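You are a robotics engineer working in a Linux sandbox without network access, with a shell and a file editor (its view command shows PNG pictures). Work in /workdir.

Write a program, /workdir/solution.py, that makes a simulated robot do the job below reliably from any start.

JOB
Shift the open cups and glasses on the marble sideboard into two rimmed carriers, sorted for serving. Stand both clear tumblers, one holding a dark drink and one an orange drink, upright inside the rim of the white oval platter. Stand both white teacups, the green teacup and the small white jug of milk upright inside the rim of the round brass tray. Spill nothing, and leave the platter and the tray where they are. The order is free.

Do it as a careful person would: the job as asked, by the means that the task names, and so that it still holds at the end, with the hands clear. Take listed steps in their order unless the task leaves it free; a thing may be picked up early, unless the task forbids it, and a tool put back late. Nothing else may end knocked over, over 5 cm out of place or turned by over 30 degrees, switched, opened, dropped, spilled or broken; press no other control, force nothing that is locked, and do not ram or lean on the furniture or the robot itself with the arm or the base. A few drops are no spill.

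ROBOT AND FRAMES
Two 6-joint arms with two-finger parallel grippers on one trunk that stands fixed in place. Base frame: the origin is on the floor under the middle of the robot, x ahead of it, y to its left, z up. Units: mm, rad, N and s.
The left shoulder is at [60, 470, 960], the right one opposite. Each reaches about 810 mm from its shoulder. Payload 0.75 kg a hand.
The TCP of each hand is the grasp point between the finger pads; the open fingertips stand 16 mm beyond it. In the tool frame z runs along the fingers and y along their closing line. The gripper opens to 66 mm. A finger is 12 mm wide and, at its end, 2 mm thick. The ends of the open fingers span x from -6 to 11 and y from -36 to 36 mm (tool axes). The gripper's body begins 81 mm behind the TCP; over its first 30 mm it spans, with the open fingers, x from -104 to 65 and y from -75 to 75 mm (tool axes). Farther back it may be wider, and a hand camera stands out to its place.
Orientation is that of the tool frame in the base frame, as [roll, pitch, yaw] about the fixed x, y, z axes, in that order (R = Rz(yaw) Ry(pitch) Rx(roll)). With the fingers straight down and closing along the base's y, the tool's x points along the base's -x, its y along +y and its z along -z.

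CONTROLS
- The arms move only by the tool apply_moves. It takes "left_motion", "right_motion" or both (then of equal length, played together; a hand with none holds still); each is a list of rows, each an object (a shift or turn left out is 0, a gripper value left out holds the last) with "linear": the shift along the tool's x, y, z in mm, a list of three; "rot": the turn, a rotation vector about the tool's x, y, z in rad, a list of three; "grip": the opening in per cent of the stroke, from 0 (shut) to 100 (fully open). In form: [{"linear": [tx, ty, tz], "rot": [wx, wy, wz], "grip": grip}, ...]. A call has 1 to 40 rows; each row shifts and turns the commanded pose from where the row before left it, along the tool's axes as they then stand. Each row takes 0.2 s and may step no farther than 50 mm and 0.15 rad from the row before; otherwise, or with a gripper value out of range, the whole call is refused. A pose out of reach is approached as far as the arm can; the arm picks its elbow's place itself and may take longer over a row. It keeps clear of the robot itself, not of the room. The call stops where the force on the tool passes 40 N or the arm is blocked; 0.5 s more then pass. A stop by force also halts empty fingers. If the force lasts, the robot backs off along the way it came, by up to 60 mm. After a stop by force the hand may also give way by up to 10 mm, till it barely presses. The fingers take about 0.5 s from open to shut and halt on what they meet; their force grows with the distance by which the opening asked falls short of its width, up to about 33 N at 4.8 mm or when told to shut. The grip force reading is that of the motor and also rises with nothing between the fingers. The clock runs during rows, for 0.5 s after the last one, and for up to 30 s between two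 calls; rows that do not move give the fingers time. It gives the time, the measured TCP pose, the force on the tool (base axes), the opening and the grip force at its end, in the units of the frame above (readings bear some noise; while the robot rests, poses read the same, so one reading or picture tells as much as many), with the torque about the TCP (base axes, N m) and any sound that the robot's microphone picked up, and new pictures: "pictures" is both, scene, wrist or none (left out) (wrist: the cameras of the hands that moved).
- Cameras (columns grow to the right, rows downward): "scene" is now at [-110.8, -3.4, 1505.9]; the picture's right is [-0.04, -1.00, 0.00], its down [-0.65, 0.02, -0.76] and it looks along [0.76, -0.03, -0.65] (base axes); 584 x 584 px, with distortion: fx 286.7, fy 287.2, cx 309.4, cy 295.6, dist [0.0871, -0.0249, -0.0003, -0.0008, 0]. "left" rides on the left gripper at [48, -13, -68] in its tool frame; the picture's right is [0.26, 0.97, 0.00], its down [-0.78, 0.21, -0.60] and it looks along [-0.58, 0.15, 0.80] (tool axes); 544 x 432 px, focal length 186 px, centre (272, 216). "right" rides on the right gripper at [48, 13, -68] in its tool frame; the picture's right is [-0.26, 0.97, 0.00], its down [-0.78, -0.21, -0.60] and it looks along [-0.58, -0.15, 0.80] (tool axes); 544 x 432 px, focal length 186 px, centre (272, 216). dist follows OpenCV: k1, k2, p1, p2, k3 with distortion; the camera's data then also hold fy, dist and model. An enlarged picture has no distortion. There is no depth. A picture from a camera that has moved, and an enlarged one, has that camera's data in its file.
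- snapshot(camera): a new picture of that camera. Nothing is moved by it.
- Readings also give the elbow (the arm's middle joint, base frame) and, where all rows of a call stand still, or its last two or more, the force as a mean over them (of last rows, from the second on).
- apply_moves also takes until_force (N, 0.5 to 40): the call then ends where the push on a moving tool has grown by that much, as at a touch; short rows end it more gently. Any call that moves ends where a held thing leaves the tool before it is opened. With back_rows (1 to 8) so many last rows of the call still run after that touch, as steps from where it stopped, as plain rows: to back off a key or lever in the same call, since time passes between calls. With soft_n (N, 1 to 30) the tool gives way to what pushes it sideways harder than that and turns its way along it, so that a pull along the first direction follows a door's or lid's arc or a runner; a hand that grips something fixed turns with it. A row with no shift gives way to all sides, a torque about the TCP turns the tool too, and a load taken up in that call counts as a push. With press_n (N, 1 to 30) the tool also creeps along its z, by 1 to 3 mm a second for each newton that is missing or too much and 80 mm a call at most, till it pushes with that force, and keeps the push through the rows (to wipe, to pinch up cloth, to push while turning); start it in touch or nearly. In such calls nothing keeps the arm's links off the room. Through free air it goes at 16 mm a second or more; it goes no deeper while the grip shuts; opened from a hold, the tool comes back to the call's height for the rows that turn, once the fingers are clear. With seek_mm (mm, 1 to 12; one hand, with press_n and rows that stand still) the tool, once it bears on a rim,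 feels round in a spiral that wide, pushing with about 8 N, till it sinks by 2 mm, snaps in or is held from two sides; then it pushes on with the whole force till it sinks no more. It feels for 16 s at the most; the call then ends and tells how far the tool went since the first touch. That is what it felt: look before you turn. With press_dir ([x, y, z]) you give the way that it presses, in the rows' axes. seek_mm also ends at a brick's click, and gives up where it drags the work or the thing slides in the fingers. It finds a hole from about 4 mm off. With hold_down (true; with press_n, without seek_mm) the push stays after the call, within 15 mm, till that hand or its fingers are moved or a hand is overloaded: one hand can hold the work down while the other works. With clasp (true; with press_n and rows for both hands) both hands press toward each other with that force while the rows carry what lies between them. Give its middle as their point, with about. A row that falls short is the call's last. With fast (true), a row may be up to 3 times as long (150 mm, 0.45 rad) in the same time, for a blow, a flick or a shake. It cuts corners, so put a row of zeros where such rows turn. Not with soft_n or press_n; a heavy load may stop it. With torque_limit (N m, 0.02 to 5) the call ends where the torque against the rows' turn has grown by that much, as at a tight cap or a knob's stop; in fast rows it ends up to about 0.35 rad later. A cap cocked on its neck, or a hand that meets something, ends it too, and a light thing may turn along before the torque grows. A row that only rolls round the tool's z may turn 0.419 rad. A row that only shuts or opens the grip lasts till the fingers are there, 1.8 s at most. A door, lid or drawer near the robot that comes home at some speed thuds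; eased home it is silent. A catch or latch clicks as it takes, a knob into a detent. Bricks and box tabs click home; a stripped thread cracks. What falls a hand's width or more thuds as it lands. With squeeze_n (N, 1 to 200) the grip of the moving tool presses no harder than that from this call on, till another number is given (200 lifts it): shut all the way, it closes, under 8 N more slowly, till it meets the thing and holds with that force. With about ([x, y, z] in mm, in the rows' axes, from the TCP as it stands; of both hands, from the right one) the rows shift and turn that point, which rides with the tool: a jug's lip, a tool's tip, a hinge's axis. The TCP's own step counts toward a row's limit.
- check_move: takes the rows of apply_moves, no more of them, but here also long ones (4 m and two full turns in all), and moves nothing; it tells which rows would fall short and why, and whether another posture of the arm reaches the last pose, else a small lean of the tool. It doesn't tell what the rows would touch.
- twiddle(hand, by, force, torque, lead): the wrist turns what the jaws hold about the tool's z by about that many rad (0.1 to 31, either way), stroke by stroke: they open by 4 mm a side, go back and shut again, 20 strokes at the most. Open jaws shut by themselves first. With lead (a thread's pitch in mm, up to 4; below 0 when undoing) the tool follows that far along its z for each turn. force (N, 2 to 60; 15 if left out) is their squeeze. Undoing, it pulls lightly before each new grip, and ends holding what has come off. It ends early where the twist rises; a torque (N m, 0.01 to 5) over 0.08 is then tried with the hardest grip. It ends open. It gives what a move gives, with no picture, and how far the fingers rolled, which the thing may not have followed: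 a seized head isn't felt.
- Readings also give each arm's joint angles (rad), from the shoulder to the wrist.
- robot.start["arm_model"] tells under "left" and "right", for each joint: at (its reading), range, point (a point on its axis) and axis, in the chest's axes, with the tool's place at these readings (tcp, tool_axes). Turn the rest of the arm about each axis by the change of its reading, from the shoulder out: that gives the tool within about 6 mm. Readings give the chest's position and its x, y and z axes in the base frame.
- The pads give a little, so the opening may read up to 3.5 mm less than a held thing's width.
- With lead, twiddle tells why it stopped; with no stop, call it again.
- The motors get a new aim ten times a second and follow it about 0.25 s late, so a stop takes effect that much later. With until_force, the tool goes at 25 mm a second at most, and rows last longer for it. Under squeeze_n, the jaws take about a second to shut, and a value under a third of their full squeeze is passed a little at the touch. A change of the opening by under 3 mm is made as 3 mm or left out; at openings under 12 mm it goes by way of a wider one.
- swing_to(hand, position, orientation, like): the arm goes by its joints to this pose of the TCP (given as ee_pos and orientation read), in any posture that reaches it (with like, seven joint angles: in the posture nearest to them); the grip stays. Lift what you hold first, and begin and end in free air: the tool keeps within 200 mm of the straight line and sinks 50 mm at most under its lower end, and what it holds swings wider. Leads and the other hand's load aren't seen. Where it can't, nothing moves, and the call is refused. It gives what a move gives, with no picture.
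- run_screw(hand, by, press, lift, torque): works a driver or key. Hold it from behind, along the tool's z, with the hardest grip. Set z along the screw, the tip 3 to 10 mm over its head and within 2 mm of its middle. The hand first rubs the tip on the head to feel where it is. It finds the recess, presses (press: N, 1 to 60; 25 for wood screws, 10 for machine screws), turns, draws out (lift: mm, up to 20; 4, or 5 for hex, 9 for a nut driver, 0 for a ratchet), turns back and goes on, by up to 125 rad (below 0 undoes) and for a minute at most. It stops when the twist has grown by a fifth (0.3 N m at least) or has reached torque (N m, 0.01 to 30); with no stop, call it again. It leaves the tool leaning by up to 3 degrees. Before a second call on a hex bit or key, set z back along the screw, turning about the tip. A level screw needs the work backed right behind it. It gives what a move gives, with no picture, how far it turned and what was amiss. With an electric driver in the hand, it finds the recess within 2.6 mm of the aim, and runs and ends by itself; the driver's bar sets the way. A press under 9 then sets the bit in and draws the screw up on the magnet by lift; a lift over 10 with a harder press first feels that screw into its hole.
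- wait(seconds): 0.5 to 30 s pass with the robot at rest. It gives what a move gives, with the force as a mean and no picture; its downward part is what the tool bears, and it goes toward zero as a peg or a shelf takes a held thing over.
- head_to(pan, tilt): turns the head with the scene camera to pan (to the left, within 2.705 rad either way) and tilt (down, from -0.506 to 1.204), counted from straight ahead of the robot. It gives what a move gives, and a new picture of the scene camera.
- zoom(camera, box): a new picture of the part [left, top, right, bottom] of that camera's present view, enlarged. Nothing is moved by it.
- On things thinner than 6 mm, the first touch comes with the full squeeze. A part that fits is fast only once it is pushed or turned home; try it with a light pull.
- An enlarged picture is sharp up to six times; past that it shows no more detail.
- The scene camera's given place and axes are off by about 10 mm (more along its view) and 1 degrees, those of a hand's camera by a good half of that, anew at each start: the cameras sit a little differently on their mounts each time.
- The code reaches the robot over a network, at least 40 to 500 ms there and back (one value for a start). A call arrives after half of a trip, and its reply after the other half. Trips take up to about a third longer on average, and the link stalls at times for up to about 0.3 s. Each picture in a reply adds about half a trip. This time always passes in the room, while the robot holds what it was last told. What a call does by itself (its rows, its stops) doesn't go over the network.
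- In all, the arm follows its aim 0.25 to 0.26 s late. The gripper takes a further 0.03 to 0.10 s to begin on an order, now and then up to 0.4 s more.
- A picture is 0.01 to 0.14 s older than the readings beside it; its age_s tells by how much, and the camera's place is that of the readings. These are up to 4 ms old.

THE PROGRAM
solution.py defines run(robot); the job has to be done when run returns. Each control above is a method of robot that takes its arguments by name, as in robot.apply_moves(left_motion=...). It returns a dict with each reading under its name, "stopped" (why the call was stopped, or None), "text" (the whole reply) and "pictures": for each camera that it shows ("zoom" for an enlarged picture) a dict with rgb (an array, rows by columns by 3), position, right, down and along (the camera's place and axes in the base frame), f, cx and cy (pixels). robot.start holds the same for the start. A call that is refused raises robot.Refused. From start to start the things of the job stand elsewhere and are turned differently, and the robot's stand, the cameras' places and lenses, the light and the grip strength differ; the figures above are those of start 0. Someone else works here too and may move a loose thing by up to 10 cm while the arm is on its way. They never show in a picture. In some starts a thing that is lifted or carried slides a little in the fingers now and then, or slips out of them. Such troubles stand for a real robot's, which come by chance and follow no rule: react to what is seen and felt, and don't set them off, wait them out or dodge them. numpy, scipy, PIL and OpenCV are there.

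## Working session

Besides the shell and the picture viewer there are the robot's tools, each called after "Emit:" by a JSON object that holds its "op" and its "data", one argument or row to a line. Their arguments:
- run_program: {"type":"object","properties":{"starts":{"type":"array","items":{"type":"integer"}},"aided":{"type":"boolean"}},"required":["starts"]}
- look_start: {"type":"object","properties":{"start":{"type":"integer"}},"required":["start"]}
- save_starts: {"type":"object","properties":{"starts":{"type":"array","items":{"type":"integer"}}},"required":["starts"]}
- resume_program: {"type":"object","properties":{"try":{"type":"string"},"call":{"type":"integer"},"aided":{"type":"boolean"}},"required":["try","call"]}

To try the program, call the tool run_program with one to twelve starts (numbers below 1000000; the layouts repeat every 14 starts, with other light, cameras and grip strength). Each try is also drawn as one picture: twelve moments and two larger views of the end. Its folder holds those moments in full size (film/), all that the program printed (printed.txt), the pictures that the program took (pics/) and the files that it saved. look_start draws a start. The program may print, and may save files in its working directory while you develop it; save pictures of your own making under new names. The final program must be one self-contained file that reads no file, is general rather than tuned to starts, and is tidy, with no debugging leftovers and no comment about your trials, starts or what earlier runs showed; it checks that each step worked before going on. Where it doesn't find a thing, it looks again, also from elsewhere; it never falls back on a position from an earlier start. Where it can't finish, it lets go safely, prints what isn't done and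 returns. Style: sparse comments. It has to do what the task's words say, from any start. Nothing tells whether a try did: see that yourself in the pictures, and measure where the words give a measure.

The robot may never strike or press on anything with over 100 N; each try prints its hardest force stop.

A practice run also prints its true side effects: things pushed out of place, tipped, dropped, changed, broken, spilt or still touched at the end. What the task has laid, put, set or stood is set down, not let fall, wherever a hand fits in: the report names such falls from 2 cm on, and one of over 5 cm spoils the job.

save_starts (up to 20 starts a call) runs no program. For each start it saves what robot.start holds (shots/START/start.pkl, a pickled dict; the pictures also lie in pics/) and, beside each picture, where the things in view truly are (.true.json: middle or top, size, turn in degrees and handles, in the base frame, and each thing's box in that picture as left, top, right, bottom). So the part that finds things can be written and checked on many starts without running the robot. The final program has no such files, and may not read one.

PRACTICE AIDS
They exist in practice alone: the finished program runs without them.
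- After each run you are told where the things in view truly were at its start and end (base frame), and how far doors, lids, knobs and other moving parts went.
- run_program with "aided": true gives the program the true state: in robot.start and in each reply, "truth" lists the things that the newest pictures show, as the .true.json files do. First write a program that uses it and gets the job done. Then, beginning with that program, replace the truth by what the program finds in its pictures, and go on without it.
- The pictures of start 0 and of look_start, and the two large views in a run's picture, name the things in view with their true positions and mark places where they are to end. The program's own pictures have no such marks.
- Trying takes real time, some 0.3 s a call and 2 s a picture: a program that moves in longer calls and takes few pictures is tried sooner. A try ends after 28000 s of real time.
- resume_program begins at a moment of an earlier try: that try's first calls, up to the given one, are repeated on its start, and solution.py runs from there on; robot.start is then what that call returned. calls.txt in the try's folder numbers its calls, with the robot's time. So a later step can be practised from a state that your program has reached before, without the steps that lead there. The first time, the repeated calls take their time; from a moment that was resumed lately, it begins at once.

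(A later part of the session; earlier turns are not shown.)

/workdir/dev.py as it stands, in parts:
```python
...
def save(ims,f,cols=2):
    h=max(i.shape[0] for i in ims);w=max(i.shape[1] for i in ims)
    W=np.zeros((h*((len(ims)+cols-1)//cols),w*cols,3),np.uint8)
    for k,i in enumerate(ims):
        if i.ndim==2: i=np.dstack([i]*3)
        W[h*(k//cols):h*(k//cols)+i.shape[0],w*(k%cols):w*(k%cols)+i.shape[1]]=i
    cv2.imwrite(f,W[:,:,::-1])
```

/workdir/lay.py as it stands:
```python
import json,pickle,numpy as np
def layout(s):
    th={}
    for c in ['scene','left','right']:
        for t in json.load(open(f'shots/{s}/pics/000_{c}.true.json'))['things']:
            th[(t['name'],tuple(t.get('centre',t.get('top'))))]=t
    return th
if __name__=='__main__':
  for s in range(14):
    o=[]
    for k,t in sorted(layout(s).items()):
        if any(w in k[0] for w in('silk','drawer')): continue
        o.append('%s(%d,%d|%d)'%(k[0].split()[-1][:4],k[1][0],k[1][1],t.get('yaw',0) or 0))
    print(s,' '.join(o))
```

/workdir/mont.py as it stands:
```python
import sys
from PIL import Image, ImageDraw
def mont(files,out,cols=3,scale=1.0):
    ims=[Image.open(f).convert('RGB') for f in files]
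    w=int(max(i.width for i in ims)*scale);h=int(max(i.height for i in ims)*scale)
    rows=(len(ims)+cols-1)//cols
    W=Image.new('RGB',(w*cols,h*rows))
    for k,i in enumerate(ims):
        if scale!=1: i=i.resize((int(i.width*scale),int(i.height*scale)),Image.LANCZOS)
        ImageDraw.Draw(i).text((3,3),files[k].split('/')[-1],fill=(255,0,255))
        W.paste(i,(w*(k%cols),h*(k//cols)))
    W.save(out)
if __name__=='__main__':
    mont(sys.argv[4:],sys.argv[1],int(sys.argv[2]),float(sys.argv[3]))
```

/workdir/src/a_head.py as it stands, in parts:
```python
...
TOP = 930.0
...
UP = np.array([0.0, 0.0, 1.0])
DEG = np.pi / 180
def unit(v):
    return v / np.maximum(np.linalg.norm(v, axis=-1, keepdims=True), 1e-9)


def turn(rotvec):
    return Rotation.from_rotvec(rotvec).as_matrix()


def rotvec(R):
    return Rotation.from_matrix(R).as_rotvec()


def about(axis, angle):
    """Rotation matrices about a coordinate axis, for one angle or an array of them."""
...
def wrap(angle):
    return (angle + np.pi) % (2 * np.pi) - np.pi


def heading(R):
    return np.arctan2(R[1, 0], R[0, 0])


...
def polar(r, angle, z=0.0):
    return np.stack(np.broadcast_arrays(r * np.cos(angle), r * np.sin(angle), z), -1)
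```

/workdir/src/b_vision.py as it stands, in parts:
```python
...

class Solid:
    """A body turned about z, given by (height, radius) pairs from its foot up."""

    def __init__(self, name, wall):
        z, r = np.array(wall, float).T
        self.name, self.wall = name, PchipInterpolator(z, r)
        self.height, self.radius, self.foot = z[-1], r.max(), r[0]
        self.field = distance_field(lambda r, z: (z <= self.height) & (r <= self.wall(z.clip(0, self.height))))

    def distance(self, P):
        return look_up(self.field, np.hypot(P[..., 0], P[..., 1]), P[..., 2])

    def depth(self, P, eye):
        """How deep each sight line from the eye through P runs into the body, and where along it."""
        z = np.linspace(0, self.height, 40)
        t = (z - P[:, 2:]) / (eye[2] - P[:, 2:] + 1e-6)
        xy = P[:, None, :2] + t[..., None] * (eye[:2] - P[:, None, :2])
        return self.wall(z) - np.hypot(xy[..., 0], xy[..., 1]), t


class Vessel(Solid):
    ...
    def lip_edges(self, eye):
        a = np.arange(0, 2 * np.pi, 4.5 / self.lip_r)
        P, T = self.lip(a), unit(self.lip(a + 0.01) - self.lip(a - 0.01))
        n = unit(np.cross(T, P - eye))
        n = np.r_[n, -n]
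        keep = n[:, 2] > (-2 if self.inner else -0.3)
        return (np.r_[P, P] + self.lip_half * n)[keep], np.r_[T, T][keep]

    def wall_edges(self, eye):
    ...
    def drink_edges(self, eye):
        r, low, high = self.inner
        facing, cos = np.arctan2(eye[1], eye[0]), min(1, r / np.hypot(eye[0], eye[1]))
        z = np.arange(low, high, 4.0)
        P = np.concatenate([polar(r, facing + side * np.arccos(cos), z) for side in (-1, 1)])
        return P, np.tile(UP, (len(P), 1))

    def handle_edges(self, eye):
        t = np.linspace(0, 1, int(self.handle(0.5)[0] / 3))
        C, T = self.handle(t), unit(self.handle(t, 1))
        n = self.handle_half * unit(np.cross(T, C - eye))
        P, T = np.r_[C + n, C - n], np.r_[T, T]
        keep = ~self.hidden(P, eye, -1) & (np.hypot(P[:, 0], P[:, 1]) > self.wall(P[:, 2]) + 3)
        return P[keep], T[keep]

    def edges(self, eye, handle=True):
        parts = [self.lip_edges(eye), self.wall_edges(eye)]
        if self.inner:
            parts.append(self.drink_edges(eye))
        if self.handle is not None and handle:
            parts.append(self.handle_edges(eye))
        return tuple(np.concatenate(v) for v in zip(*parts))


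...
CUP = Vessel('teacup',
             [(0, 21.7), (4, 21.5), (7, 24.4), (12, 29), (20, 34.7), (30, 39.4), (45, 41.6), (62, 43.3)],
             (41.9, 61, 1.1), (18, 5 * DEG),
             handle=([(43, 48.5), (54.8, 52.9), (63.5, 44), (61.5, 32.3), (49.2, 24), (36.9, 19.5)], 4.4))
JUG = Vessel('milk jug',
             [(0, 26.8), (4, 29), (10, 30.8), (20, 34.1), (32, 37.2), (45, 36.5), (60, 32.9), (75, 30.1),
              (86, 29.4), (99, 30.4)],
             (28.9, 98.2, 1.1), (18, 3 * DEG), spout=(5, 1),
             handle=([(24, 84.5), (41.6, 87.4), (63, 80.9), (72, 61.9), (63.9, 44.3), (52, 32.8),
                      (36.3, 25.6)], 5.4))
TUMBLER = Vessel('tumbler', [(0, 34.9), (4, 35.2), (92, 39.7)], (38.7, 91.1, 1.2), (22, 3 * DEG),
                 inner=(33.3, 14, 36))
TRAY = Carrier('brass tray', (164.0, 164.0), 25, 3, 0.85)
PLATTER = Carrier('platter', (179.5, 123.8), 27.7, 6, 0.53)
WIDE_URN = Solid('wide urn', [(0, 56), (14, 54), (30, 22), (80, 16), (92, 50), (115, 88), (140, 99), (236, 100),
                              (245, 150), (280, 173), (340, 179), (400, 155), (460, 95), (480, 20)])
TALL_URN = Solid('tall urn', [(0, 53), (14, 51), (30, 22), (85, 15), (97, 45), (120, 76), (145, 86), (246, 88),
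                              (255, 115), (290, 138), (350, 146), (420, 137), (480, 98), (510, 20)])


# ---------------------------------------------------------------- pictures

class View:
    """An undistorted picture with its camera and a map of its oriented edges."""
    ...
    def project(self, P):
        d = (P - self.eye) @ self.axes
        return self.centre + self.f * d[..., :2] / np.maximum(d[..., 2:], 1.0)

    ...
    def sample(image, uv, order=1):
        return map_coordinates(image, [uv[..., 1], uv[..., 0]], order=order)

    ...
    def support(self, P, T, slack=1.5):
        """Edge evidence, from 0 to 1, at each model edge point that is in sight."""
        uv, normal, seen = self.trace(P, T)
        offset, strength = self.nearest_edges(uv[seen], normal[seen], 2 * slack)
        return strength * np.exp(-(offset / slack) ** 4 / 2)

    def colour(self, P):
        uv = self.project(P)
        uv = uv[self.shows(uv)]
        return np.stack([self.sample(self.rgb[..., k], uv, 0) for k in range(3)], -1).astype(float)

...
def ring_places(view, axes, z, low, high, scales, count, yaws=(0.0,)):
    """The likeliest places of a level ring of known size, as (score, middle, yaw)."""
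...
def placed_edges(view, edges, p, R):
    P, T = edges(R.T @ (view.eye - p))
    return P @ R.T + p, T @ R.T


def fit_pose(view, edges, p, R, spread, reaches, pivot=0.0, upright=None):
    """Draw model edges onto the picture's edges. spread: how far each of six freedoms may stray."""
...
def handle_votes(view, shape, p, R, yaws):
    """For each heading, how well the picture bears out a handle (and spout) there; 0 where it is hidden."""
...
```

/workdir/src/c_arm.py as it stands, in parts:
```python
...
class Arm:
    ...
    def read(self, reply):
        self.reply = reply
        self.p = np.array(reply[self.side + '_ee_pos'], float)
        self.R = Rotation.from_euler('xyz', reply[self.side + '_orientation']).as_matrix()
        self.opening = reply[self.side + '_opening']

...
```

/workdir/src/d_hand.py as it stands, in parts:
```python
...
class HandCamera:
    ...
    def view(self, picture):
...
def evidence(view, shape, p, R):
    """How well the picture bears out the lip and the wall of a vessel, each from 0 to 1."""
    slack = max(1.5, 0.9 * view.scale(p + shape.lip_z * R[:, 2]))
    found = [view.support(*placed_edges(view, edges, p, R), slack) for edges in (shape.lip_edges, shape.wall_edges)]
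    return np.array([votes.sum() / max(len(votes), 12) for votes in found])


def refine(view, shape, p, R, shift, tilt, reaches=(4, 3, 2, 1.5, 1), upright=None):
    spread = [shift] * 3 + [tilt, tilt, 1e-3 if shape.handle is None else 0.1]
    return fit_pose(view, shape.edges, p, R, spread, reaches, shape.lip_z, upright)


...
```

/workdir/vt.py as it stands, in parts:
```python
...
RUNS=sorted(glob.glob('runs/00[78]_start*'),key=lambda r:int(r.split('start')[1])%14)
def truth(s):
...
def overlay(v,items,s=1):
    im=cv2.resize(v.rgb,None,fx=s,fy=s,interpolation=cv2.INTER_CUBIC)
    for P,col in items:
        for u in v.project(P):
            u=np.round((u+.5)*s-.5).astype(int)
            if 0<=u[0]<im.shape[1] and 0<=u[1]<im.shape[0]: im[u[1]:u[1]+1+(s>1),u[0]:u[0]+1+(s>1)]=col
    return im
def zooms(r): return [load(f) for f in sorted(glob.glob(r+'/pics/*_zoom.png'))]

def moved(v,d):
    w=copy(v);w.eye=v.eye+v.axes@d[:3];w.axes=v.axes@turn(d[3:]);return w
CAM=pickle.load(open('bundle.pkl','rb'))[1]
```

View /workdir/start0/pics/000_scene.png

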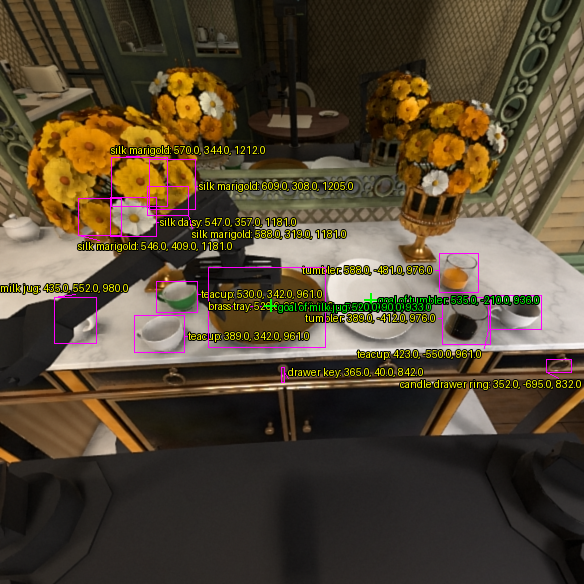

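```bash
cd /workdir && python3 lay.py && ls runs && ls runs/007_start14/pics | head -30 && python3 mont.py /tmp/m.png 4 0.6 $(ls runs/007_start14/pics/*_zoom.png) $(ls runs/007_start14/pics/*_scene.png | tail -1)
```

```text
0 tray(520,90|-90) tray(520,90|-90) jug(435,552|-101) plat(535,-210|0) teac(389,342|88) teac(423,-550|83) teac(530,342|90) tumb(389,-412|-61) tumb(588,-481|116)
1 tray(470,140|-90) tray(470,140|-90) jug(382,603|131) plat(485,-160|0) plat(485,-160|0) teac(336,404|-103) teac(469,-510|54) teac(480,392|90) tumb(343,-428|170) tumb(482,-372|179)
2 tray(520,190|-90) tray(520,190|-90) jug(429,651|-16) plat(535,-110|0) teac(399,458|-134) teac(530,442|90) teac(541,-496|-180) tumb(457,-359|-122) tumb(570,-397|86)
3 tray(520,140|-90) tray(520,140|-90) jug(501,656|46) plat(535,-160|0) teac(397,-566|-143) teac(403,421|55) teac(530,392|90) tumb(447,-347|-172) tumb(590,-451|153)
4 tray(520,190|-90) tray(520,190|-90) jug(464,651|-172) plat(535,-110|0) teac(379,436|-89) teac(394,-406|-95) teac(530,442|90) tumb(410,-290|-90) tumb(555,-324|42)
5 tray(520,90|-90) tray(520,90|-90) jug(389,567|65) plat(535,-210|0) teac(385,357|104) teac(530,342|90) teac(547,-619|-51) tumb(410,-390|-90) tumb(519,-414|161)
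6 tray(520,90|-90) tray(520,90|-90) jug(453,531|90) plat(535,-210|0) teac(396,-633|30) teac(398,332|29) teac(530,342|90) tumb(382,-408|175) tumb(566,-489|89)
7 tray(438,196|-179) tray(438,196|-179) jug(342,607|-118) plat(435,-110|0) plat(435,-110|0) teac(310,-526|-110) teac(310,442|90) teac(430,442|90) tumb(298,-334|-56) tumb(512,-317|104)
8 tray(520,190|-90) tray(520,190|-90) jug(529,707|4) plat(535,-110|0) teac(410,442|90) teac(467,-498|38) teac(530,442|90) tumb(385,-336|-88) tumb(516,-344|93)
9 tray(470,140|-90) tray(470,140|-90) jug(353,616|95) plat(485,-160|0) plat(485,-160|0) teac(349,397|-145) teac(480,392|90) teac(511,-552|-84) tumb(358,-350|-156) tumb(534,-350|98)
10 tray(520,140|-90) tray(520,140|-90) jug(488,622|79) plat(535,-160|0) teac(410,392|90) teac(463,-557|-86) teac(530,392|90) tumb(395,-346|100) tumb(614,-449|66)
11 tray(520,140|-90) tray(520,140|-90) jug(435,583|154) plat(535,-160|0) teac(396,387|-109) teac(522,-522|84) teac(530,392|90) tumb(424,-364|34) tumb(566,-396|2)
12 tray(420,90|-90) tray(420,90|-90) jug(304,576|100) plat(435,-210|0) plat(435,-210|0) teac(302,349|149) teac(404,-588|-149) teac(430,342|90) tumb(336,-440|143) tumb(449,-464|-84)
13 tray(470,140|-90) tray(470,140|-90) jug(347,598|93) plat(485,-160|0) teac(355,-539|20) teac(357,466|91) teac(480,392|90) tumb(328,-352|76) tumb(526,-481|-56)
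002_start0
003_start0
004_start0
005_start0
006_start0
006_start14
006_start28
007_start12
007_start7
008_start14
008_start15
008_start16
008_start17
008_start18
008_start19
008_start20
008_start22
008_start23
008_start24
008_start25
008_start27
009_start3ls: cannot access 'runs/007_start14/pics': No such file or directory
ls: cannot access 'runs/007_start14/pics/*_zoom.png': No such file or directory
ls: cannot access 'runs/007_start14/pics/*_scene.png': No such file or directory
Traceback (most recent call last):
  File "/workdir/mont.py", line 14, in <module>
    mont(sys.argv[4:],sys.argv[1],int(sys.argv[2]),float(sys.argv[3]))
    ~~~~^^^^^^^^^^^^^^^^^^^^^^^^^^^^^^^^^^^^^^^^^^^^^^^^^^^^^^^^^^^^^^
  File "/workdir/mont.py", line 5, in mont
    w=int(max(i.width for i in ims)*scale);h=int(max(i.height for i in ims)*scale)
          ~~~^^^^^^^^^^^^^^^^^^^^^^
ValueError: max() iterable argument is empty
```

```bash
cd /workdir && ls runs/008_start14/pics | head -30 && python3 mont.py /tmp/m.png 4 0.62 $(ls runs/008_start14/pics/*_zoom.png) $(ls runs/008_start14/pics/*_scene.png | tail -1)
```

```text
000_left.json
000_left.png
000_right.json
000_right.png
000_scene.json
000_scene.png
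003_left.json
003_left.png
005_right.json
005_right.png
006_scene.json
006_scene.png
007_zoom.json
007_zoom.png
008_scene.json
008_scene.png
009_zoom.json
009_zoom.png
010_zoom.json
010_zoom.png
011_zoom.json
011_zoom.png
012_scene.json
012_scene.png
013_zoom.json
013_zoom.png
014_zoom.json
014_zoom.png
015_zoom.json
015_zoom.png
```

View /tmp/m.png

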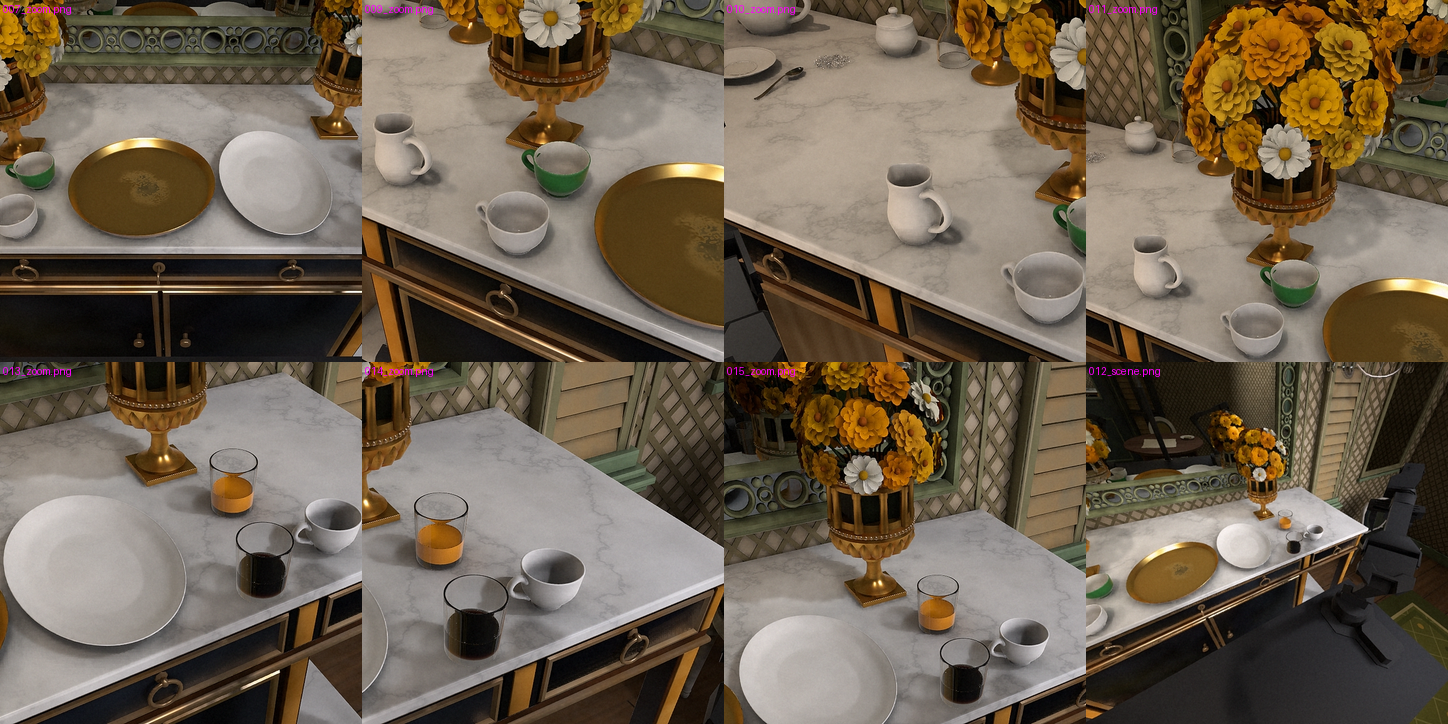

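```bash
cd /workdir && cat runs/008_start14/pics/008_scene.json; echo; cat runs/008_start14/pics/010_zoom.json; echo; cat > /tmp/t.py <<'EOF'
exec(open('vt.py').read())
I=np.eye(3)
print(type(CAM), list(CAM)[:3] if isinstance(CAM,dict) else np.shape(CAM))
for k,r in enumerate(RUNS):
    s=int(r.split('start')[1]);Z=zooms(r);T=truth(s)
    v=View(Z[0]);t0=time.time()
    sc,p,_=ring_places(v,TRAY.axes,TOP+TRAY.height,(330,-350),(680,350),(0.96,0.98,1,1.02,1.04),1)[0]
    p,R=fit_pose(v,TRAY.edges,p-TRAY.height*UP,I,[20,20,20,1.5*DEG,1.5*DEG,1e-4],(6,4,3,2,1.5,1,1))
    Q=turn(np.cross(R[:,2],UP));p2=v.eye+Q@(p-v.eye)
    tw=v.axes.T@Q@v.axes;sh=v.axes.T@((TOP-p2[2])*UP)
    w=moved(v,np.r_[sh,rotvec(tw)])
    sc2,q,yaw=ring_places(w,PLATTER.axes,TOP+PLATTER.height,(330,-350),(680,350),(1,),1,np.arange(0,180,6)*DEG)[0]
    q,Rq=fit_pose(w,PLATTER.edges,q-PLATTER.height*UP,about(2,yaw),[10,10,10,1.5*DEG,1.5*DEG,.1],(6,4,3,2,1.5,1,1))
    tt=[t for t in T if t[0] is TRAY][0][1];tp=[t for t in T if t[0] is PLATTER][0][1]
    d=CAM[k] if not isinstance(CAM,dict) else CAM.get(r,CAM.get(s,CAM.get(k)))
    c=moved(v,np.array(d));err=rotvec(w.axes@c.axes.T)/DEG
    print(s,'%.2f %.2f'%(sc,sc2),'tray',p2[:2]-tt[:2],'plat',q-tp,rotvec(Rq)/DEG,'cam tilt err',np.round(err,2).tolist(),'%.1fs'%(time.time()-t0))
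EOF
python3 - < /tmp/t.py
```

```text
{"position": [-123.2, 45.6, 1504.3], "right": [0.4783, -0.8782, 0.0], "down": [-0.5801, -0.3159, -0.7508], "along": [0.6593, 0.3591, -0.6606], "f": 274.6, "cx": 309.4, "cy": 295.6, "fy": 275.0, "dist": [0.0871, -0.0249, -0.0003, -0.0008, 0], "model": "radial", "age_s": 0.027}
{"position": [-123.2, 45.7, 1504.3], "right": [0.4784, -0.8782, 0.0], "down": [-0.5801, -0.316, -0.7508], "along": [0.6593, 0.3592, -0.6606], "f": 1048.0, "cx": 526.1, "cy": 434.0, "age_s": 0.023}
<class 'dict'> [14, 15, 16]
14 0.93 0.76 tray [-4.3 -7.1] plat [-5.6 -6.7  2.5] [-0.4  0.3  0.2] cam tilt err [0.06, -0.06, 0.27] 1.7s
15 0.92 0.77 tray [0.7 0.7] plat [-0.9  1.   5.4] [-0.9  1.3  0.5] cam tilt err [0.07, 0.8, 0.5] 1.4s
16 0.93 0.73 tray [ -3.1 -15.2] plat [-10.3 -15.1   3.8] [-0.5  0.8 -1.2] cam tilt err [-0.46, 0.66, -1.35] 1.5s
17 0.93 0.75 tray [-6.8 -4.9] plat [-11.7  -4.6   4.8] [-0.7  0.3  0. ] cam tilt err [-0.04, 0.36, -0.24] 1.4s
18 0.93 0.79 tray [-1.6 -1.3] plat [-7.3 -1.   4.3] [-0.4  0.3 -0.3] cam tilt err [0.09, -0.23, -0.12] 1.8s
19 0.92 0.76 tray [-6.  -7.6] plat [-11.4  -7.3   1.5] [-0.4  0.2 -0.8] cam tilt err [-0.04, -0.03, -0.86] 1.3s
20 0.93 0.78 tray [1.9 0.6] plat [1.7 1.  2.1] [-0.3  0.   0.4] cam tilt err [0.15, -0.06, 0.54] 2.0s
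7 0.94 0.80 tray [ -5.9 -11.7] plat [-10.5 -11.4   3.9] [-0.5  0.5 -0.4] cam tilt err [-0.16, 0.27, -0.51] 1.5s
22 0.93 0.76 tray [-5.2  1.4] plat [-9.1  1.6  5.2] [-0.5  0.2  0.3] cam tilt err [0.01, -0.32, 0.34] 1.5s
23 0.93 0.81 tray [-9.9 18. ] plat [-2.3 19.1  3.4] [-0.3  0.4  1.7] cam tilt err [-0.18, 0.12, 2.01] 1.6s
24 0.91 0.75 tray [ 9.5 11.3] plat [10.3 12.   3.1] [-0.4  0.   0.7] cam tilt err [-0.06, 0.17, 0.58] 2.1s
25 0.94 0.77 tray [4.4 2.2] plat [0.4 2.6 4.3] [-0.6  0.3 -0.1] cam tilt err [0.0, -0.14, 0.23] 1.3s
12 0.93 0.72 tray [0.5 5.1] plat [-4.7  5.4  4. ] [-0.7  0.3 -0.3] cam tilt err [-0.19, 0.28, -0.68] 1.2s
27 0.94 0.73 tray [19. -4.] plat [13.1 -3.7  3.7] [-0.5  0.2 -0.4] cam tilt err [0.17, -0.21, -0.4] 1.1s
```

```bash
cd /workdir && cat > src/e_survey.py <<'EOF'


# ---------------------------------------------------------------- head camera

class Thing:
    def __init__(self, shape, p, R=np.eye(3), score=1.0):
        self.shape, self.p, self.R, self.score = shape, np.array(p, float), R, score

    def local(self, P):
        return (P - self.p) @ self.R

    def distance(self, P):
        return self.shape.distance(self.local(P))

    def apart(self, p):
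        return np.hypot(*(self.p - p)[:2])


def likeness(view, shape, p, R):
    """How much the picture looks like this vessel, from 0 to 1, by its edges and its colour."""
    lip, wall = evidence(view, shape, p, R)
    facing = heading(np.c_[view.eye - p])
    spots = polar(shape.wall(25), facing + np.linspace(-0.6, 0.6, 7), np.array([[24], [32]])).reshape(-1, 3)
    colours = view.colour(p + spots)
    if len(colours) < 4:
        return 0.0
    red, green, blue = np.median(colours, 0) / np.percentile(view.rgb[::8, ::8].min(2), 85)
    drink = max(red, green, blue) < 0.22 or red > 1.9 * blue and red > 1.15 * green
    if shape.inner:
        wall = max(wall, view.support(*placed_edges(view, shape.drink_edges, p, R)).sum() / 12)
    return np.sqrt(lip * wall) * (1.0 if drink == bool(shape.inner) else 0.6)


def sightings(view, low, high):
    found = []
    for shape in WANTED:
        for _, lip, _ in ring_places(view, (shape.lip_r,) * 2, TOP + 2 + shape.lip_z, low, high, (1.0,), 6):
            p, R = fit_pose(view, shape.body_edges, lip - shape.lip_z * UP, np.eye(3),
                            [6, 6, 4, 0.7 * DEG, 0.7 * DEG, 1e-4], (4, 3, 2, 1.5, 1), shape.lip_z)
            found.append(Thing(shape, p, R, likeness(view, shape, p, R)))
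    return found
EOF
python3 - <<'EOF'
s=open('/workdir/src/b_vision.py').read()
s=s.replace('''    def edges(self, eye, handle=True):
        parts = [self.lip_edges(eye), self.wall_edges(eye)]
        if self.inner:
            parts.append(self.drink_edges(eye))
        if self.handle is not None and handle:
            parts.append(self.handle_edges(eye))
        return tuple(np.concatenate(v) for v in zip(*parts))
''','''    def body_edges(self, eye):
        return joined([self.lip_edges(eye), self.wall_edges(eye)] + ([self.drink_edges(eye)] if self.inner else []))

    def edges(self, eye):
        return joined([self.body_edges(eye)] + ([] if self.handle is None else [self.handle_edges(eye)]))
''')
s=s.replace('''    def edges(self, eye, handle=True):
        a = np.linspace''','''    def edges(self, eye):
        a = np.linspace''')
s=s.replace('''class Solid:''','''def joined(parts):
    return tuple(np.concatenate(v) for v in zip(*parts))


class Solid:''')
s=s.replace('''(255, 115), (290, 138), (350, 146), (420, 137), (480, 98), (510, 20)])
''','''(255, 115), (290, 138), (350, 146), (420, 137), (480, 98), (510, 20)])
WANTED = {TUMBLER: 2, CUP: 3, JUG: 1}
CARRIER_OF = {TUMBLER: PLATTER, CUP: TRAY, JUG: TRAY}
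''')
open('/workdir/src/b_vision.py','w').write(s)
EOF
cat > vs.py <<'EOF'
exec(open('vt.py').read());exec(open('src/c_arm.py').read()+open('src/d_hand.py').read()+open('src/e_survey.py').read())
I=np.eye(3)
def levelled(r):
    Z=zooms(r);v=View(Z[0])
    sc,p,_=ring_places(v,TRAY.axes,TOP+TRAY.height,(330,-350),(680,350),(0.96,0.98,1,1.02,1.04),1)[0]
    p,R=fit_pose(v,TRAY.edges,p-TRAY.height*UP,I,[20,20,20,1.5*DEG,1.5*DEG,1e-4],(6,4,3,2,1.5,1,1))
    Q=turn(np.cross(R[:,2],UP));p2=v.eye+Q@(p-v.eye)
    d=np.r_[v.axes.T@((TOP-p2[2])*UP),rotvec(v.axes.T@Q@v.axes)]
    return [moved(View(z),d) for z in Z]
EOF
cat > /tmp/t.py <<'EOF'
exec(open('vs.py').read())
for k,r in enumerate(RUNS):
    s=int(r.split('start')[1]);V=levelled(r);T=[t for t in truth(s) if t[0] in WANTED];t0=time.time()
    F=[]
    for i,y in((1,330),(2,620),(4,-330),(5,-600)): F+=sightings(V[i],(230,y-190),(700,y+190))
    out=[];used=set()
    for sh,p,yaw in T:
        m=[f for f in F if f.shape is sh and f.apart(p)<35];used|=set(map(id,m))
        b=max(m,key=lambda f:f.score) if m else None
        out.append('%s %.2f z%+.0f'%(sh.name[:3],b.score,b.p[2]-TOP) if b else sh.name+' MISSING')
    bad=sorted([f for f in F if id(f) not in used],key=lambda f:-f.score)[:3]
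    print(s,' | '.join(out),' FALSE',['%s %.2f (%d,%d) d%d'%(f.shape.name[:3],f.score,*f.p[:2],min(f.apart(t[1]) for t in T)) for f in bad],'%.1fs'%(time.time()-t0))
EOF
python3 - < /tmp/t.py
```

```text
14 tum 0.83 z+1 | tum 0.83 z+1 | tea 0.63 z+2 | tea 0.88 z+3 | tea 0.84 z+1 | mil 0.55 z+2  FALSE ['tum 0.36 (289,-425) d100', 'mil 0.34 (544,327) d14', 'tea 0.31 (625,-511) d48'] 5.5s
15 tum 0.82 z+1 | tum 0.77 z+1 | tea 0.59 z+2 | tea 0.77 z+5 | tea 0.75 z+2 | mil 0.59 z-0  FALSE ['mil 0.28 (417,-335) d74', 'mil 0.28 (296,-387) d61', 'tea 0.27 (642,-348) d161'] 5.4s
16 tum 0.79 z+1 | tum 0.77 z+4 | tea 0.66 z+2 | tea 0.80 z+5 | tea 0.80 z+2 | mil 0.59 z+3  FALSE ['tea 0.32 (577,446) d50', 'mil 0.31 (431,-441) d86', 'mil 0.29 (383,-333) d78'] 5.9s
17 tum 0.76 z+1 | tum 0.78 z+1 | tea 0.75 z+0 | tea 0.87 z+5 | tea 0.69 z+3 | mil 0.65 z+1  FALSE ['mil 0.33 (502,-408) d82', 'mil 0.31 (501,-408) d81', 'mil 0.30 (376,-315) d76'] 6.1s
18 tum 0.77 z+2 | tum 0.79 z+1 | tea 0.74 z+3 | tea 0.80 z+4 | tea 0.75 z+2 | mil 0.61 z+2  FALSE ['mil 0.36 (347,-261) d68', 'tea 0.29 (442,620) d53', 'tea 0.29 (339,405) d58'] 5.3s
19 tum 0.80 z+1 | tum 0.77 z+1 | tea 0.75 z+1 | tea 0.85 z+3 | tea 0.82 z+1 | mil 0.58 z+2  FALSE ['mil 0.38 (342,-355) d75', 'mil 0.36 (539,322) d11', 'mil 0.34 (434,-375) d28'] 5.2s
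20 tum 0.81 z+2 | tum 0.71 z+0 | tea 0.78 z+1 | tea 0.86 z+4 | tea 0.82 z+1 | mil 0.67 z-1  FALSE ['tum 0.41 (315,-368) d77', 'mil 0.37 (543,334) d14', 'mil 0.35 (327,-368) d67'] 4.4s
7 tum 0.80 z+0 | tum 0.92 z+0 | tea 0.77 z+1 | tea 0.91 z+4 | tea 0.71 z+2 | mil 0.69 z+1  FALSE ['mil 0.38 (240,-307) d63', 'mil 0.32 (427,-292) d88', 'tum 0.29 (665,-311) d153'] 5.4s
22 tum 0.71 z+2 | tum 0.75 z+2 | tea 0.72 z+3 | tea 0.89 z+5 | tea 0.73 z+2 | mil 0.69 z+3  FALSE ['mil 0.34 (326,-301) d67', 'mil 0.34 (537,431) d7', 'mil 0.31 (441,-307) d63'] 6.3s
23 tum 0.77 z+0 | tum 0.87 z-1 | tea 0.71 z+2 | tea 0.84 z+4 | tea 0.78 z+1 | mil 0.56 z+1  FALSE ['mil 0.35 (310,-301) d68', 'mil 0.32 (464,-294) d89', 'mil 0.29 (410,359) d68'] 5.4s
24 tum 0.84 z+1 | tum 0.71 z+2 | tea 0.68 z+3 | tea 0.88 z+5 | tea 0.73 z+2 | mil 0.68 z+1  FALSE ['tea 0.33 (579,444) d81', 'tea 0.31 (679,-467) d67', 'mil 0.31 (351,-309) d57'] 5.6s
25 tum 0.80 z+3 | tum 0.75 z+1 | tea 0.65 z+2 | tea 0.80 z+4 | tea 0.76 z+1 | mil 0.58 z+1  FALSE ['tea 0.32 (615,-417) d53', 'tea 0.31 (615,-417) d54', 'mil 0.31 (378,-269) d105'] 5.6s
12 tum 0.74 z+1 | tum 0.83 z+2 | tea 0.71 z-0 | tea 0.82 z+5 | tea 0.70 z+3 | mil 0.56 z+3  FALSE ['mil 0.36 (284,-392) d70', 'tea 0.33 (487,-487) d45', 'tea 0.30 (488,-488) d45'] 6.2s
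27 tum 0.84 z+1 | tum 0.83 z+0 | tea 0.77 z+1 | tea 0.80 z+4 | tea 0.75 z+2 | mil 0.61 z+2  FALSE ['tea 0.31 (580,-521) d67', 'tea 0.30 (580,-521) d68', 'tea 0.27 (656,-365) d174'] 5.5s
```

```bash
cd /workdir && cat > /tmp/t.py <<'EOF'
exec(open('vs.py').read())
Y=np.arange(0,360,5)*DEG
ims=[]
for k,r in enumerate(RUNS):
    s=int(r.split('start')[1]);V=levelled(r);T=[t for t in truth(s) if t[0] in(CUP,JUG)];t0=time.time();out=[]
    for sh,p,yaw in T:
        i=min(((1,330),(2,620),(4,-330),(5,-600)),key=lambda a:abs(a[1]-p[1]))[0];v=V[i]
        f=max([f for f in sightings(v,p[:2]-30,p[:2]+30) if f.shape is sh],key=lambda f:f.score)
        votes=handle_votes(v,sh,f.p,f.R,Y);b=Y[votes.argmax()]
        q,Q=refine(v,sh,f.p,f.R@about(2,b),3,.5*DEG,(2,1.5,1))
        e=wrap(heading(Q)-yaw)/DEG;face=heading(np.c_[v.eye-p])
        far=np.abs(wrap(Y-b))>40*DEG
        out.append('%s rel%+4.0f err%+4.0f v%.1f/%.1f'%(sh.name[:3],wrap(yaw-face)/DEG,e,votes.max(),votes[far].max()))
        if abs(e)>20:
            im=overlay(v,[(placed_edges(v,sh.edges,f.p,f.R@about(2,yaw))[0],(255,0,0))],3);u=(v.project(f.p+40*UP)*3).astype(int)
            ims.append(im[max(u[1]-180,0):u[1]+180,max(u[0]-180,0):u[0]+180])
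    print(s,' | '.join(out))
save(ims,'/tmp/m.png',4)
EOF
python3 - < /tmp/t.py
```

```text
14 tea rel -53 err  +1 v13.9/-0.3 | tea rel-121 err  +1 v1.0/0.1 | tea rel-113 err  -0 v16.4/-0.2 | mil rel +36 err  -0 v19.2/11.2
15 tea rel -87 err  +1 v9.5/-0.3 | tea rel +38 err  -0 v0.1/-0.6 | tea rel-119 err  -0 v14.0/0.7 | mil rel -95 err  -3 v21.0/9.6
16 tea rel +34 err  +0 v7.1/0.0 | tea rel  +8 err  -1 v6.2/-0.6 | tea rel-120 err  -1 v7.4/-0.2 | mil rel+115 err  -0 v20.9/8.7
17 tea rel +81 err  +1 v11.3/0.0 | tea rel-160 err  -1 v-0.0/-1.4 | tea rel-117 err  -1 v10.8/1.6 | mil rel-178 err  -1 v16.3/13.8
18 tea rel+119 err  +1 v3.8/-0.1 | tea rel +52 err  -1 v19.2/-0.6 | tea rel-120 err  -1 v8.9/-0.2 | mil rel -37 err  +1 v16.4/14.2
19 tea rel+169 err  -3 v0.2/-1.0 | tea rel-106 err  -0 v6.1/-0.7 | tea rel-113 err  -1 v13.2/-0.1 | mil rel-160 err  -0 v13.6/7.3
20 tea rel-101 err  -0 v21.1/0.3 | tea rel-180 err  -0 v0.2/-0.6 | tea rel-113 err  -0 v16.3/-0.2 | mil rel-129 err  +0 v28.0/10.9
7 tea rel+117 err  +2 v2.6/-0.3 | tea rel-132 err  +0 v2.0/0.3 | tea rel-125 err  +0 v13.4/0.7 | mil rel +11 err  -1 v14.4/12.3
22 tea rel-104 err  +0 v10.0/-0.3 | tea rel-126 err  +1 v5.7/1.2 | tea rel-120 err  -1 v11.8/-0.2 | mil rel+138 err  +1 v29.7/12.8
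23 tea rel+134 err  +4 v3.7/-0.3 | tea rel  -2 err  +1 v4.1/-0.6 | tea rel-119 err  +1 v8.7/1.2 | mil rel-134 err  +2 v15.1/9.2
24 tea rel+134 err  -0 v3.9/0.0 | tea rel-122 err  -1 v2.8/0.2 | tea rel-117 err  -0 v14.8/0.7 | mil rel-144 err  +1 v22.6/14.3
25 tea rel -59 err  +0 v14.9/-0.2 | tea rel +37 err  -1 v12.0/-0.6 | tea rel-117 err  -1 v14.6/0.6 | mil rel -69 err  +1 v22.6/12.7
12 tea rel +76 err  +0 v10.4/0.0 | tea rel -65 err  -1 v5.7/-0.3 | tea rel-117 err  -0 v15.5/0.4 | mil rel-130 err  -1 v24.7/7.9
27 tea rel-113 err  -1 v14.6/-0.3 | tea rel-129 err  -0 v4.1/-0.3 | tea rel-119 err  -1 v10.8/-0.3 | mil rel-135 err  +7 v13.0/7.9Traceback (most recent call last):
  File "<stdin>", line 18, in <module>
  File "/workdir/dev.py", line 34, in save
    h=max(i.shape[0] for i in ims);w=max(i.shape[1] for i in ims)
ValueError: max() iterable argument is empty
```

```bash
cd /workdir && cat >> src/e_survey.py <<'EOF'


def urn_place(view, shape, low, high):
    """Where the gilt stem and bowl of an urn stand out best against the marble: score, p."""
    colour = cv2.GaussianBlur(view.log, (0, 0), 1.0)
    warmth = colour[..., 0] - colour[..., 2]
    gilt = np.clip((warmth - np.percentile(warmth, 15) - 0.25) / 0.25, 0, 1)
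    across, z = np.mgrid[-140:141:7, -50:150:7].reshape(2, -1)
    middle, best = np.r_[np.add(low, high) / 2, TOP], 0.0
    for half, step in ((np.subtract(high, low) / 2, 8), ((20, 20), 2)):
        eye = view.eye - middle
        spots = np.outer(across, unit(np.cross(UP, eye))) + np.outer(z, UP)
        depth = shape.depth(spots, eye)[0].max(1)
        inside, outside = spots[depth > 2], spots[(depth < -3) & (depth > -25)]
        places = middle + np.mgrid[-half[0]:half[0]:step, -half[1]:half[1]:step, 0:1].reshape(3, -1).T
        score = sum(sense * view.sample(gilt, view.project(places[:, None] + P), 0).mean(1)
                    for sense, P in ((1, inside), (-1, outside)))
        middle, best = places[score.argmax()], score.max()
    return best, middle
EOF
cat > /tmp/t.py <<'EOF'
exec(open('vs.py').read())
ims=[]
for k,r in enumerate(RUNS):
    s=int(r.split('start')[1]);V=levelled(r);pl=[t for t in truth(s) if t[0] is PLATTER][0][1];t0=time.time();out=[]
    for i,sh,lo,hi,off in((3,WIDE_URN,(480,250),(900,650),(115,625,0)),(6,TALL_URN,(480,-650),(900,-200),(230,-220,0))):
        sc,p=urn_place(V[i],sh,lo,hi);out.append('%.2f %s'%(sc,p-pl-off))
        if k in(0,7):
            z=np.linspace(0,sh.height,30)[:,None];P=p+polar(sh.wall(z),np.arange(60)*np.pi/30,z).reshape(-1,3)
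            ims.append(overlay(V[i],[(P,(0,0,255))]))
    print(s,out,'%.1f'%(time.time()-t0))
save(ims,'/tmp/m.png',2)
EOF
python3 - < /tmp/t.py
```

```text
14 ['0.88 [ 8. -1.  0.]', '0.90 [-7.  0.  0.]'] 1.5
15 ['0.85 [6. 5. 0.]', '0.91 [-3.  6.  0.]'] 1.1
16 ['0.84 [ 14. -19.   0.]', '0.92 [-15. -14.   0.]'] 0.8
17 ['0.87 [ 6. -1.  0.]', '0.92 [-9.  0.  0.]'] 0.9
18 ['0.86 [10.  1.  0.]', '0.94 [-3.  0.  0.]'] 0.9
19 ['0.87 [ 6. -7.  0.]', '0.90 [-13.  -6.   0.]'] 0.9
20 ['0.87 [14. 11.  0.]', '0.90 [5. 0. 0.]'] 1.1
7 ['0.86 [ 8. -9.  0.]', '0.86 [-13.  -6.   0.]'] 1.2
22 ['0.85 [4. 5. 0.]', '0.93 [-3.  6.  0.]'] 1.1
23 ['0.87 [-10.  25.   0.]', '0.90 [ 5. 32.  0.]'] 1.0
24 ['0.86 [16. 25.  0.]', '0.90 [15. 10.  0.]'] 1.0
25 ['0.87 [14. 11.  0.]', '0.91 [3. 2. 0.]'] 1.1
12 ['0.87 [4. 9. 0.]', '0.90 [1. 4. 0.]'] 1.0
27 ['0.86 [28.  7.  0.]', '0.92 [ 13. -12.   0.]'] 1.2
```

View /tmp/m.png

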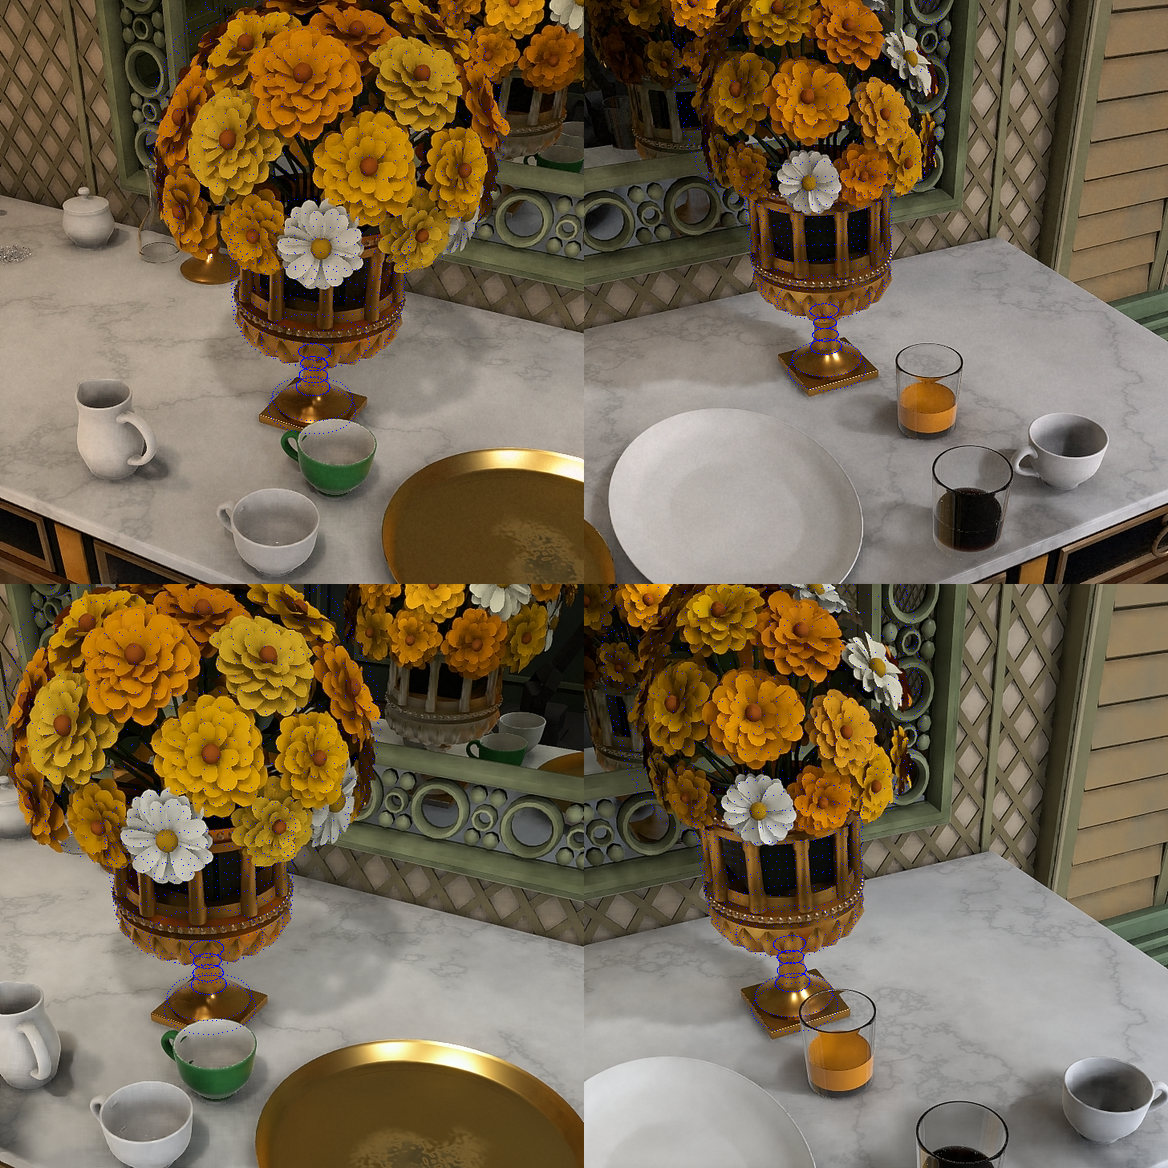

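```bash
cd /workdir && cat > /tmp/t.py <<'EOF'
exec(open('vs.py').read())
F={}
for s in range(14):
    L=layout(s);pl=[np.array(c) for (n,c),t in L.items() if n=='platter'][0]
    for (n,c),t in L.items():
        if 'silk' in n: F[(n,tuple(np.round(np.array(c)-[pl[0],pl[1],TOP],-0).astype(int)))]=t
seen=[]
for (n,c),t in sorted(F.items(),key=lambda kv:kv[0][1][2]):
    c=np.array(c)
    if any(np.abs(c-x).max()<3 for x in seen): continue
    seen.append(c)
    ax=np.array([115,625]) if c[1]>200 else np.array([230,-220]);d=c[:2]-ax
    print(n[5:],c,'r %.0f az %.0f'%(np.hypot(*d),np.degrees(np.arctan2(d[1],d[0]))),t.get('size'),t.get('tilt'),t.get('yaw'))
EOF
python3 - < /tmp/t.py | head -50
```

```text
daisy [ 12 567 251] r 118 az -151 [70.0, 124.0, 135.0] 1 -90.0
marigold [ 53 529 251] r 114 az -123 [110.0, 79.0, 135.0] 1 -90.0
marigold [ 11 619 251] r 104 az -177 [56.0, 124.0, 134.0] 1 -90.0
daisy [109 522 253] r 103 az -93 [122.0, 59.0, 138.0] 1 -90.0
marigold [ 74 518 275] r 115 az -111 [130.0, 72.0, 183.0] 1 -90.0
marigold [ 35 554 282] r 107 az -138 [94.0, 113.0, 197.0] 1 -90.0
```

```bash
cd /workdir && cat > /tmp/t.py <<'EOF'
exec(open('vs.py').read())
ims=[]
for s in (14,7,23):
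    r=[r for r in RUNS if r.endswith('start%d'%s)][0];Z=zooms(r);pl=[t for t in truth(s) if t[0] is PLATTER][0][1]
    for i,sh,off in((1,WIDE_URN,(115,625,0)),(4,TALL_URN,(230,-220,0))):
        v=moved(View(Z[i]),np.array(CAM[s]));p=pl+off
        z=np.array([0,14,30,55,80,92,115,140,236.])[:,None];P=p+polar(sh.wall(z),np.arange(120)*np.pi/60,z).reshape(-1,3)
        im=overlay(v,[(P,(0,0,255))],2);u=(v.project(p+70*UP)*2).astype(int)
        ims.append(im[max(u[1]-200,0):u[1]+200,max(u[0]-200,0):u[0]+200])
save(ims[0::2]+ims[1::2],'/tmp/m.png',3)
EOF
python3 - < /tmp/t.py && echo ok
```

```text
ok
```

View /tmp/m.png

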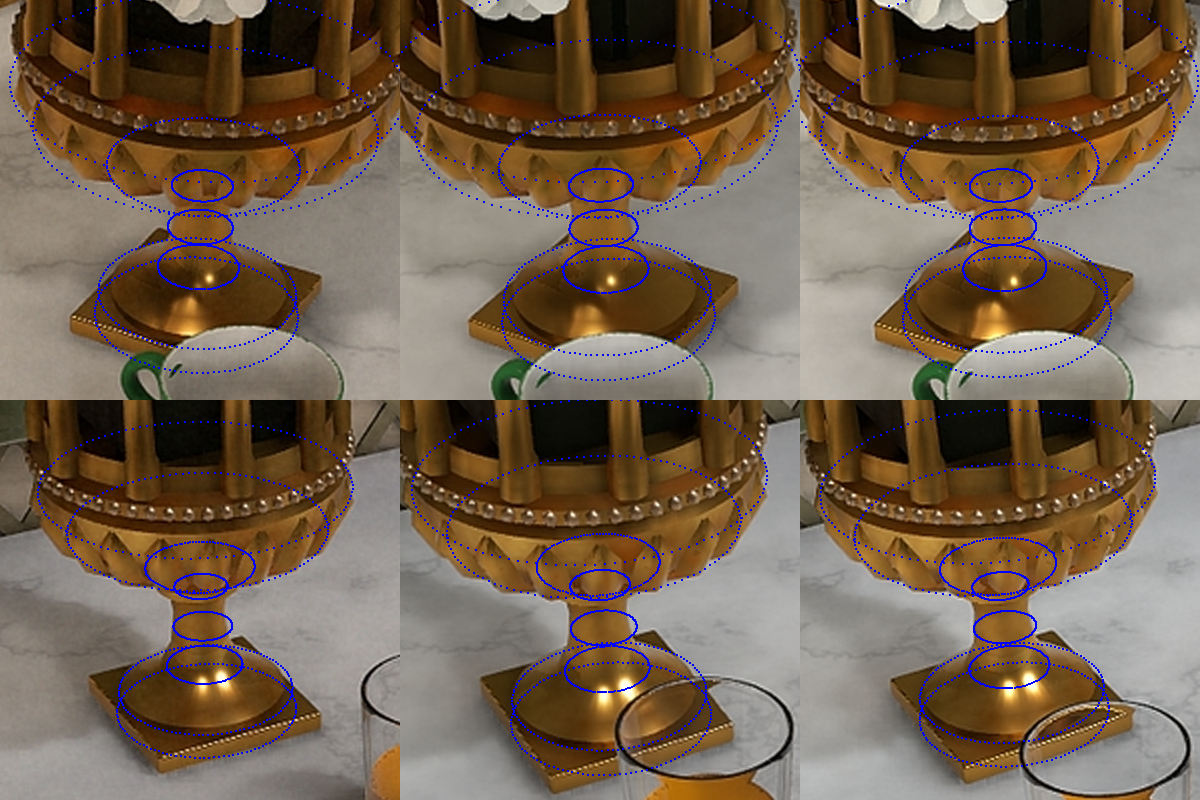

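```bash
cd /workdir && python3 - <<'EOF'
s=open('/workdir/src/b_vision.py').read()
s=s.replace("[(0, 56), (14, 54), (30, 22), (80, 16), (92, 50), (115, 88), (140, 99), (236, 100),","[(0, 54), (12, 52), (30, 22), (88, 16), (100, 48), (123, 85), (148, 99), (236, 100),")
open('/workdir/src/b_vision.py','w').write(s)
EOF
cat > /tmp/t.py <<'EOF'
exec(open('vs.py').read())
E=[]
for k,r in enumerate(RUNS):
    s=int(r.split('start')[1]);V=levelled(r);T=truth(s);pl=[t for t in T if t[0] is PLATTER][0][1];t0=time.time();out=[]
    for i,j,sh,lo,hi,off in((3,1,WIDE_URN,(480,250),(900,650),(115,625,0)),(6,4,TALL_URN,(480,-650),(900,-200),(230,-220,0))):
        sc,p=urn_place(V[i],sh,lo,hi)
        near=min([t for t in T if t[0] in WANTED],key=lambda t:np.linalg.norm(t[1]-p))
        f=max([f for f in sightings(V[j],near[1][:2]-30,near[1][:2]+30) if f.shape is near[0]],key=lambda f:f.score)
        out+=list((p-pl-off-(f.p-near[1]))[:2])
    E.append(out)
print(np.mean(E,0),np.std(E,0))
EOF
python3 - < /tmp/t.py
```

```text
[ 0.6  0.2 -0.4  1.4] [2.1 1.8 1.8 2.8]
```

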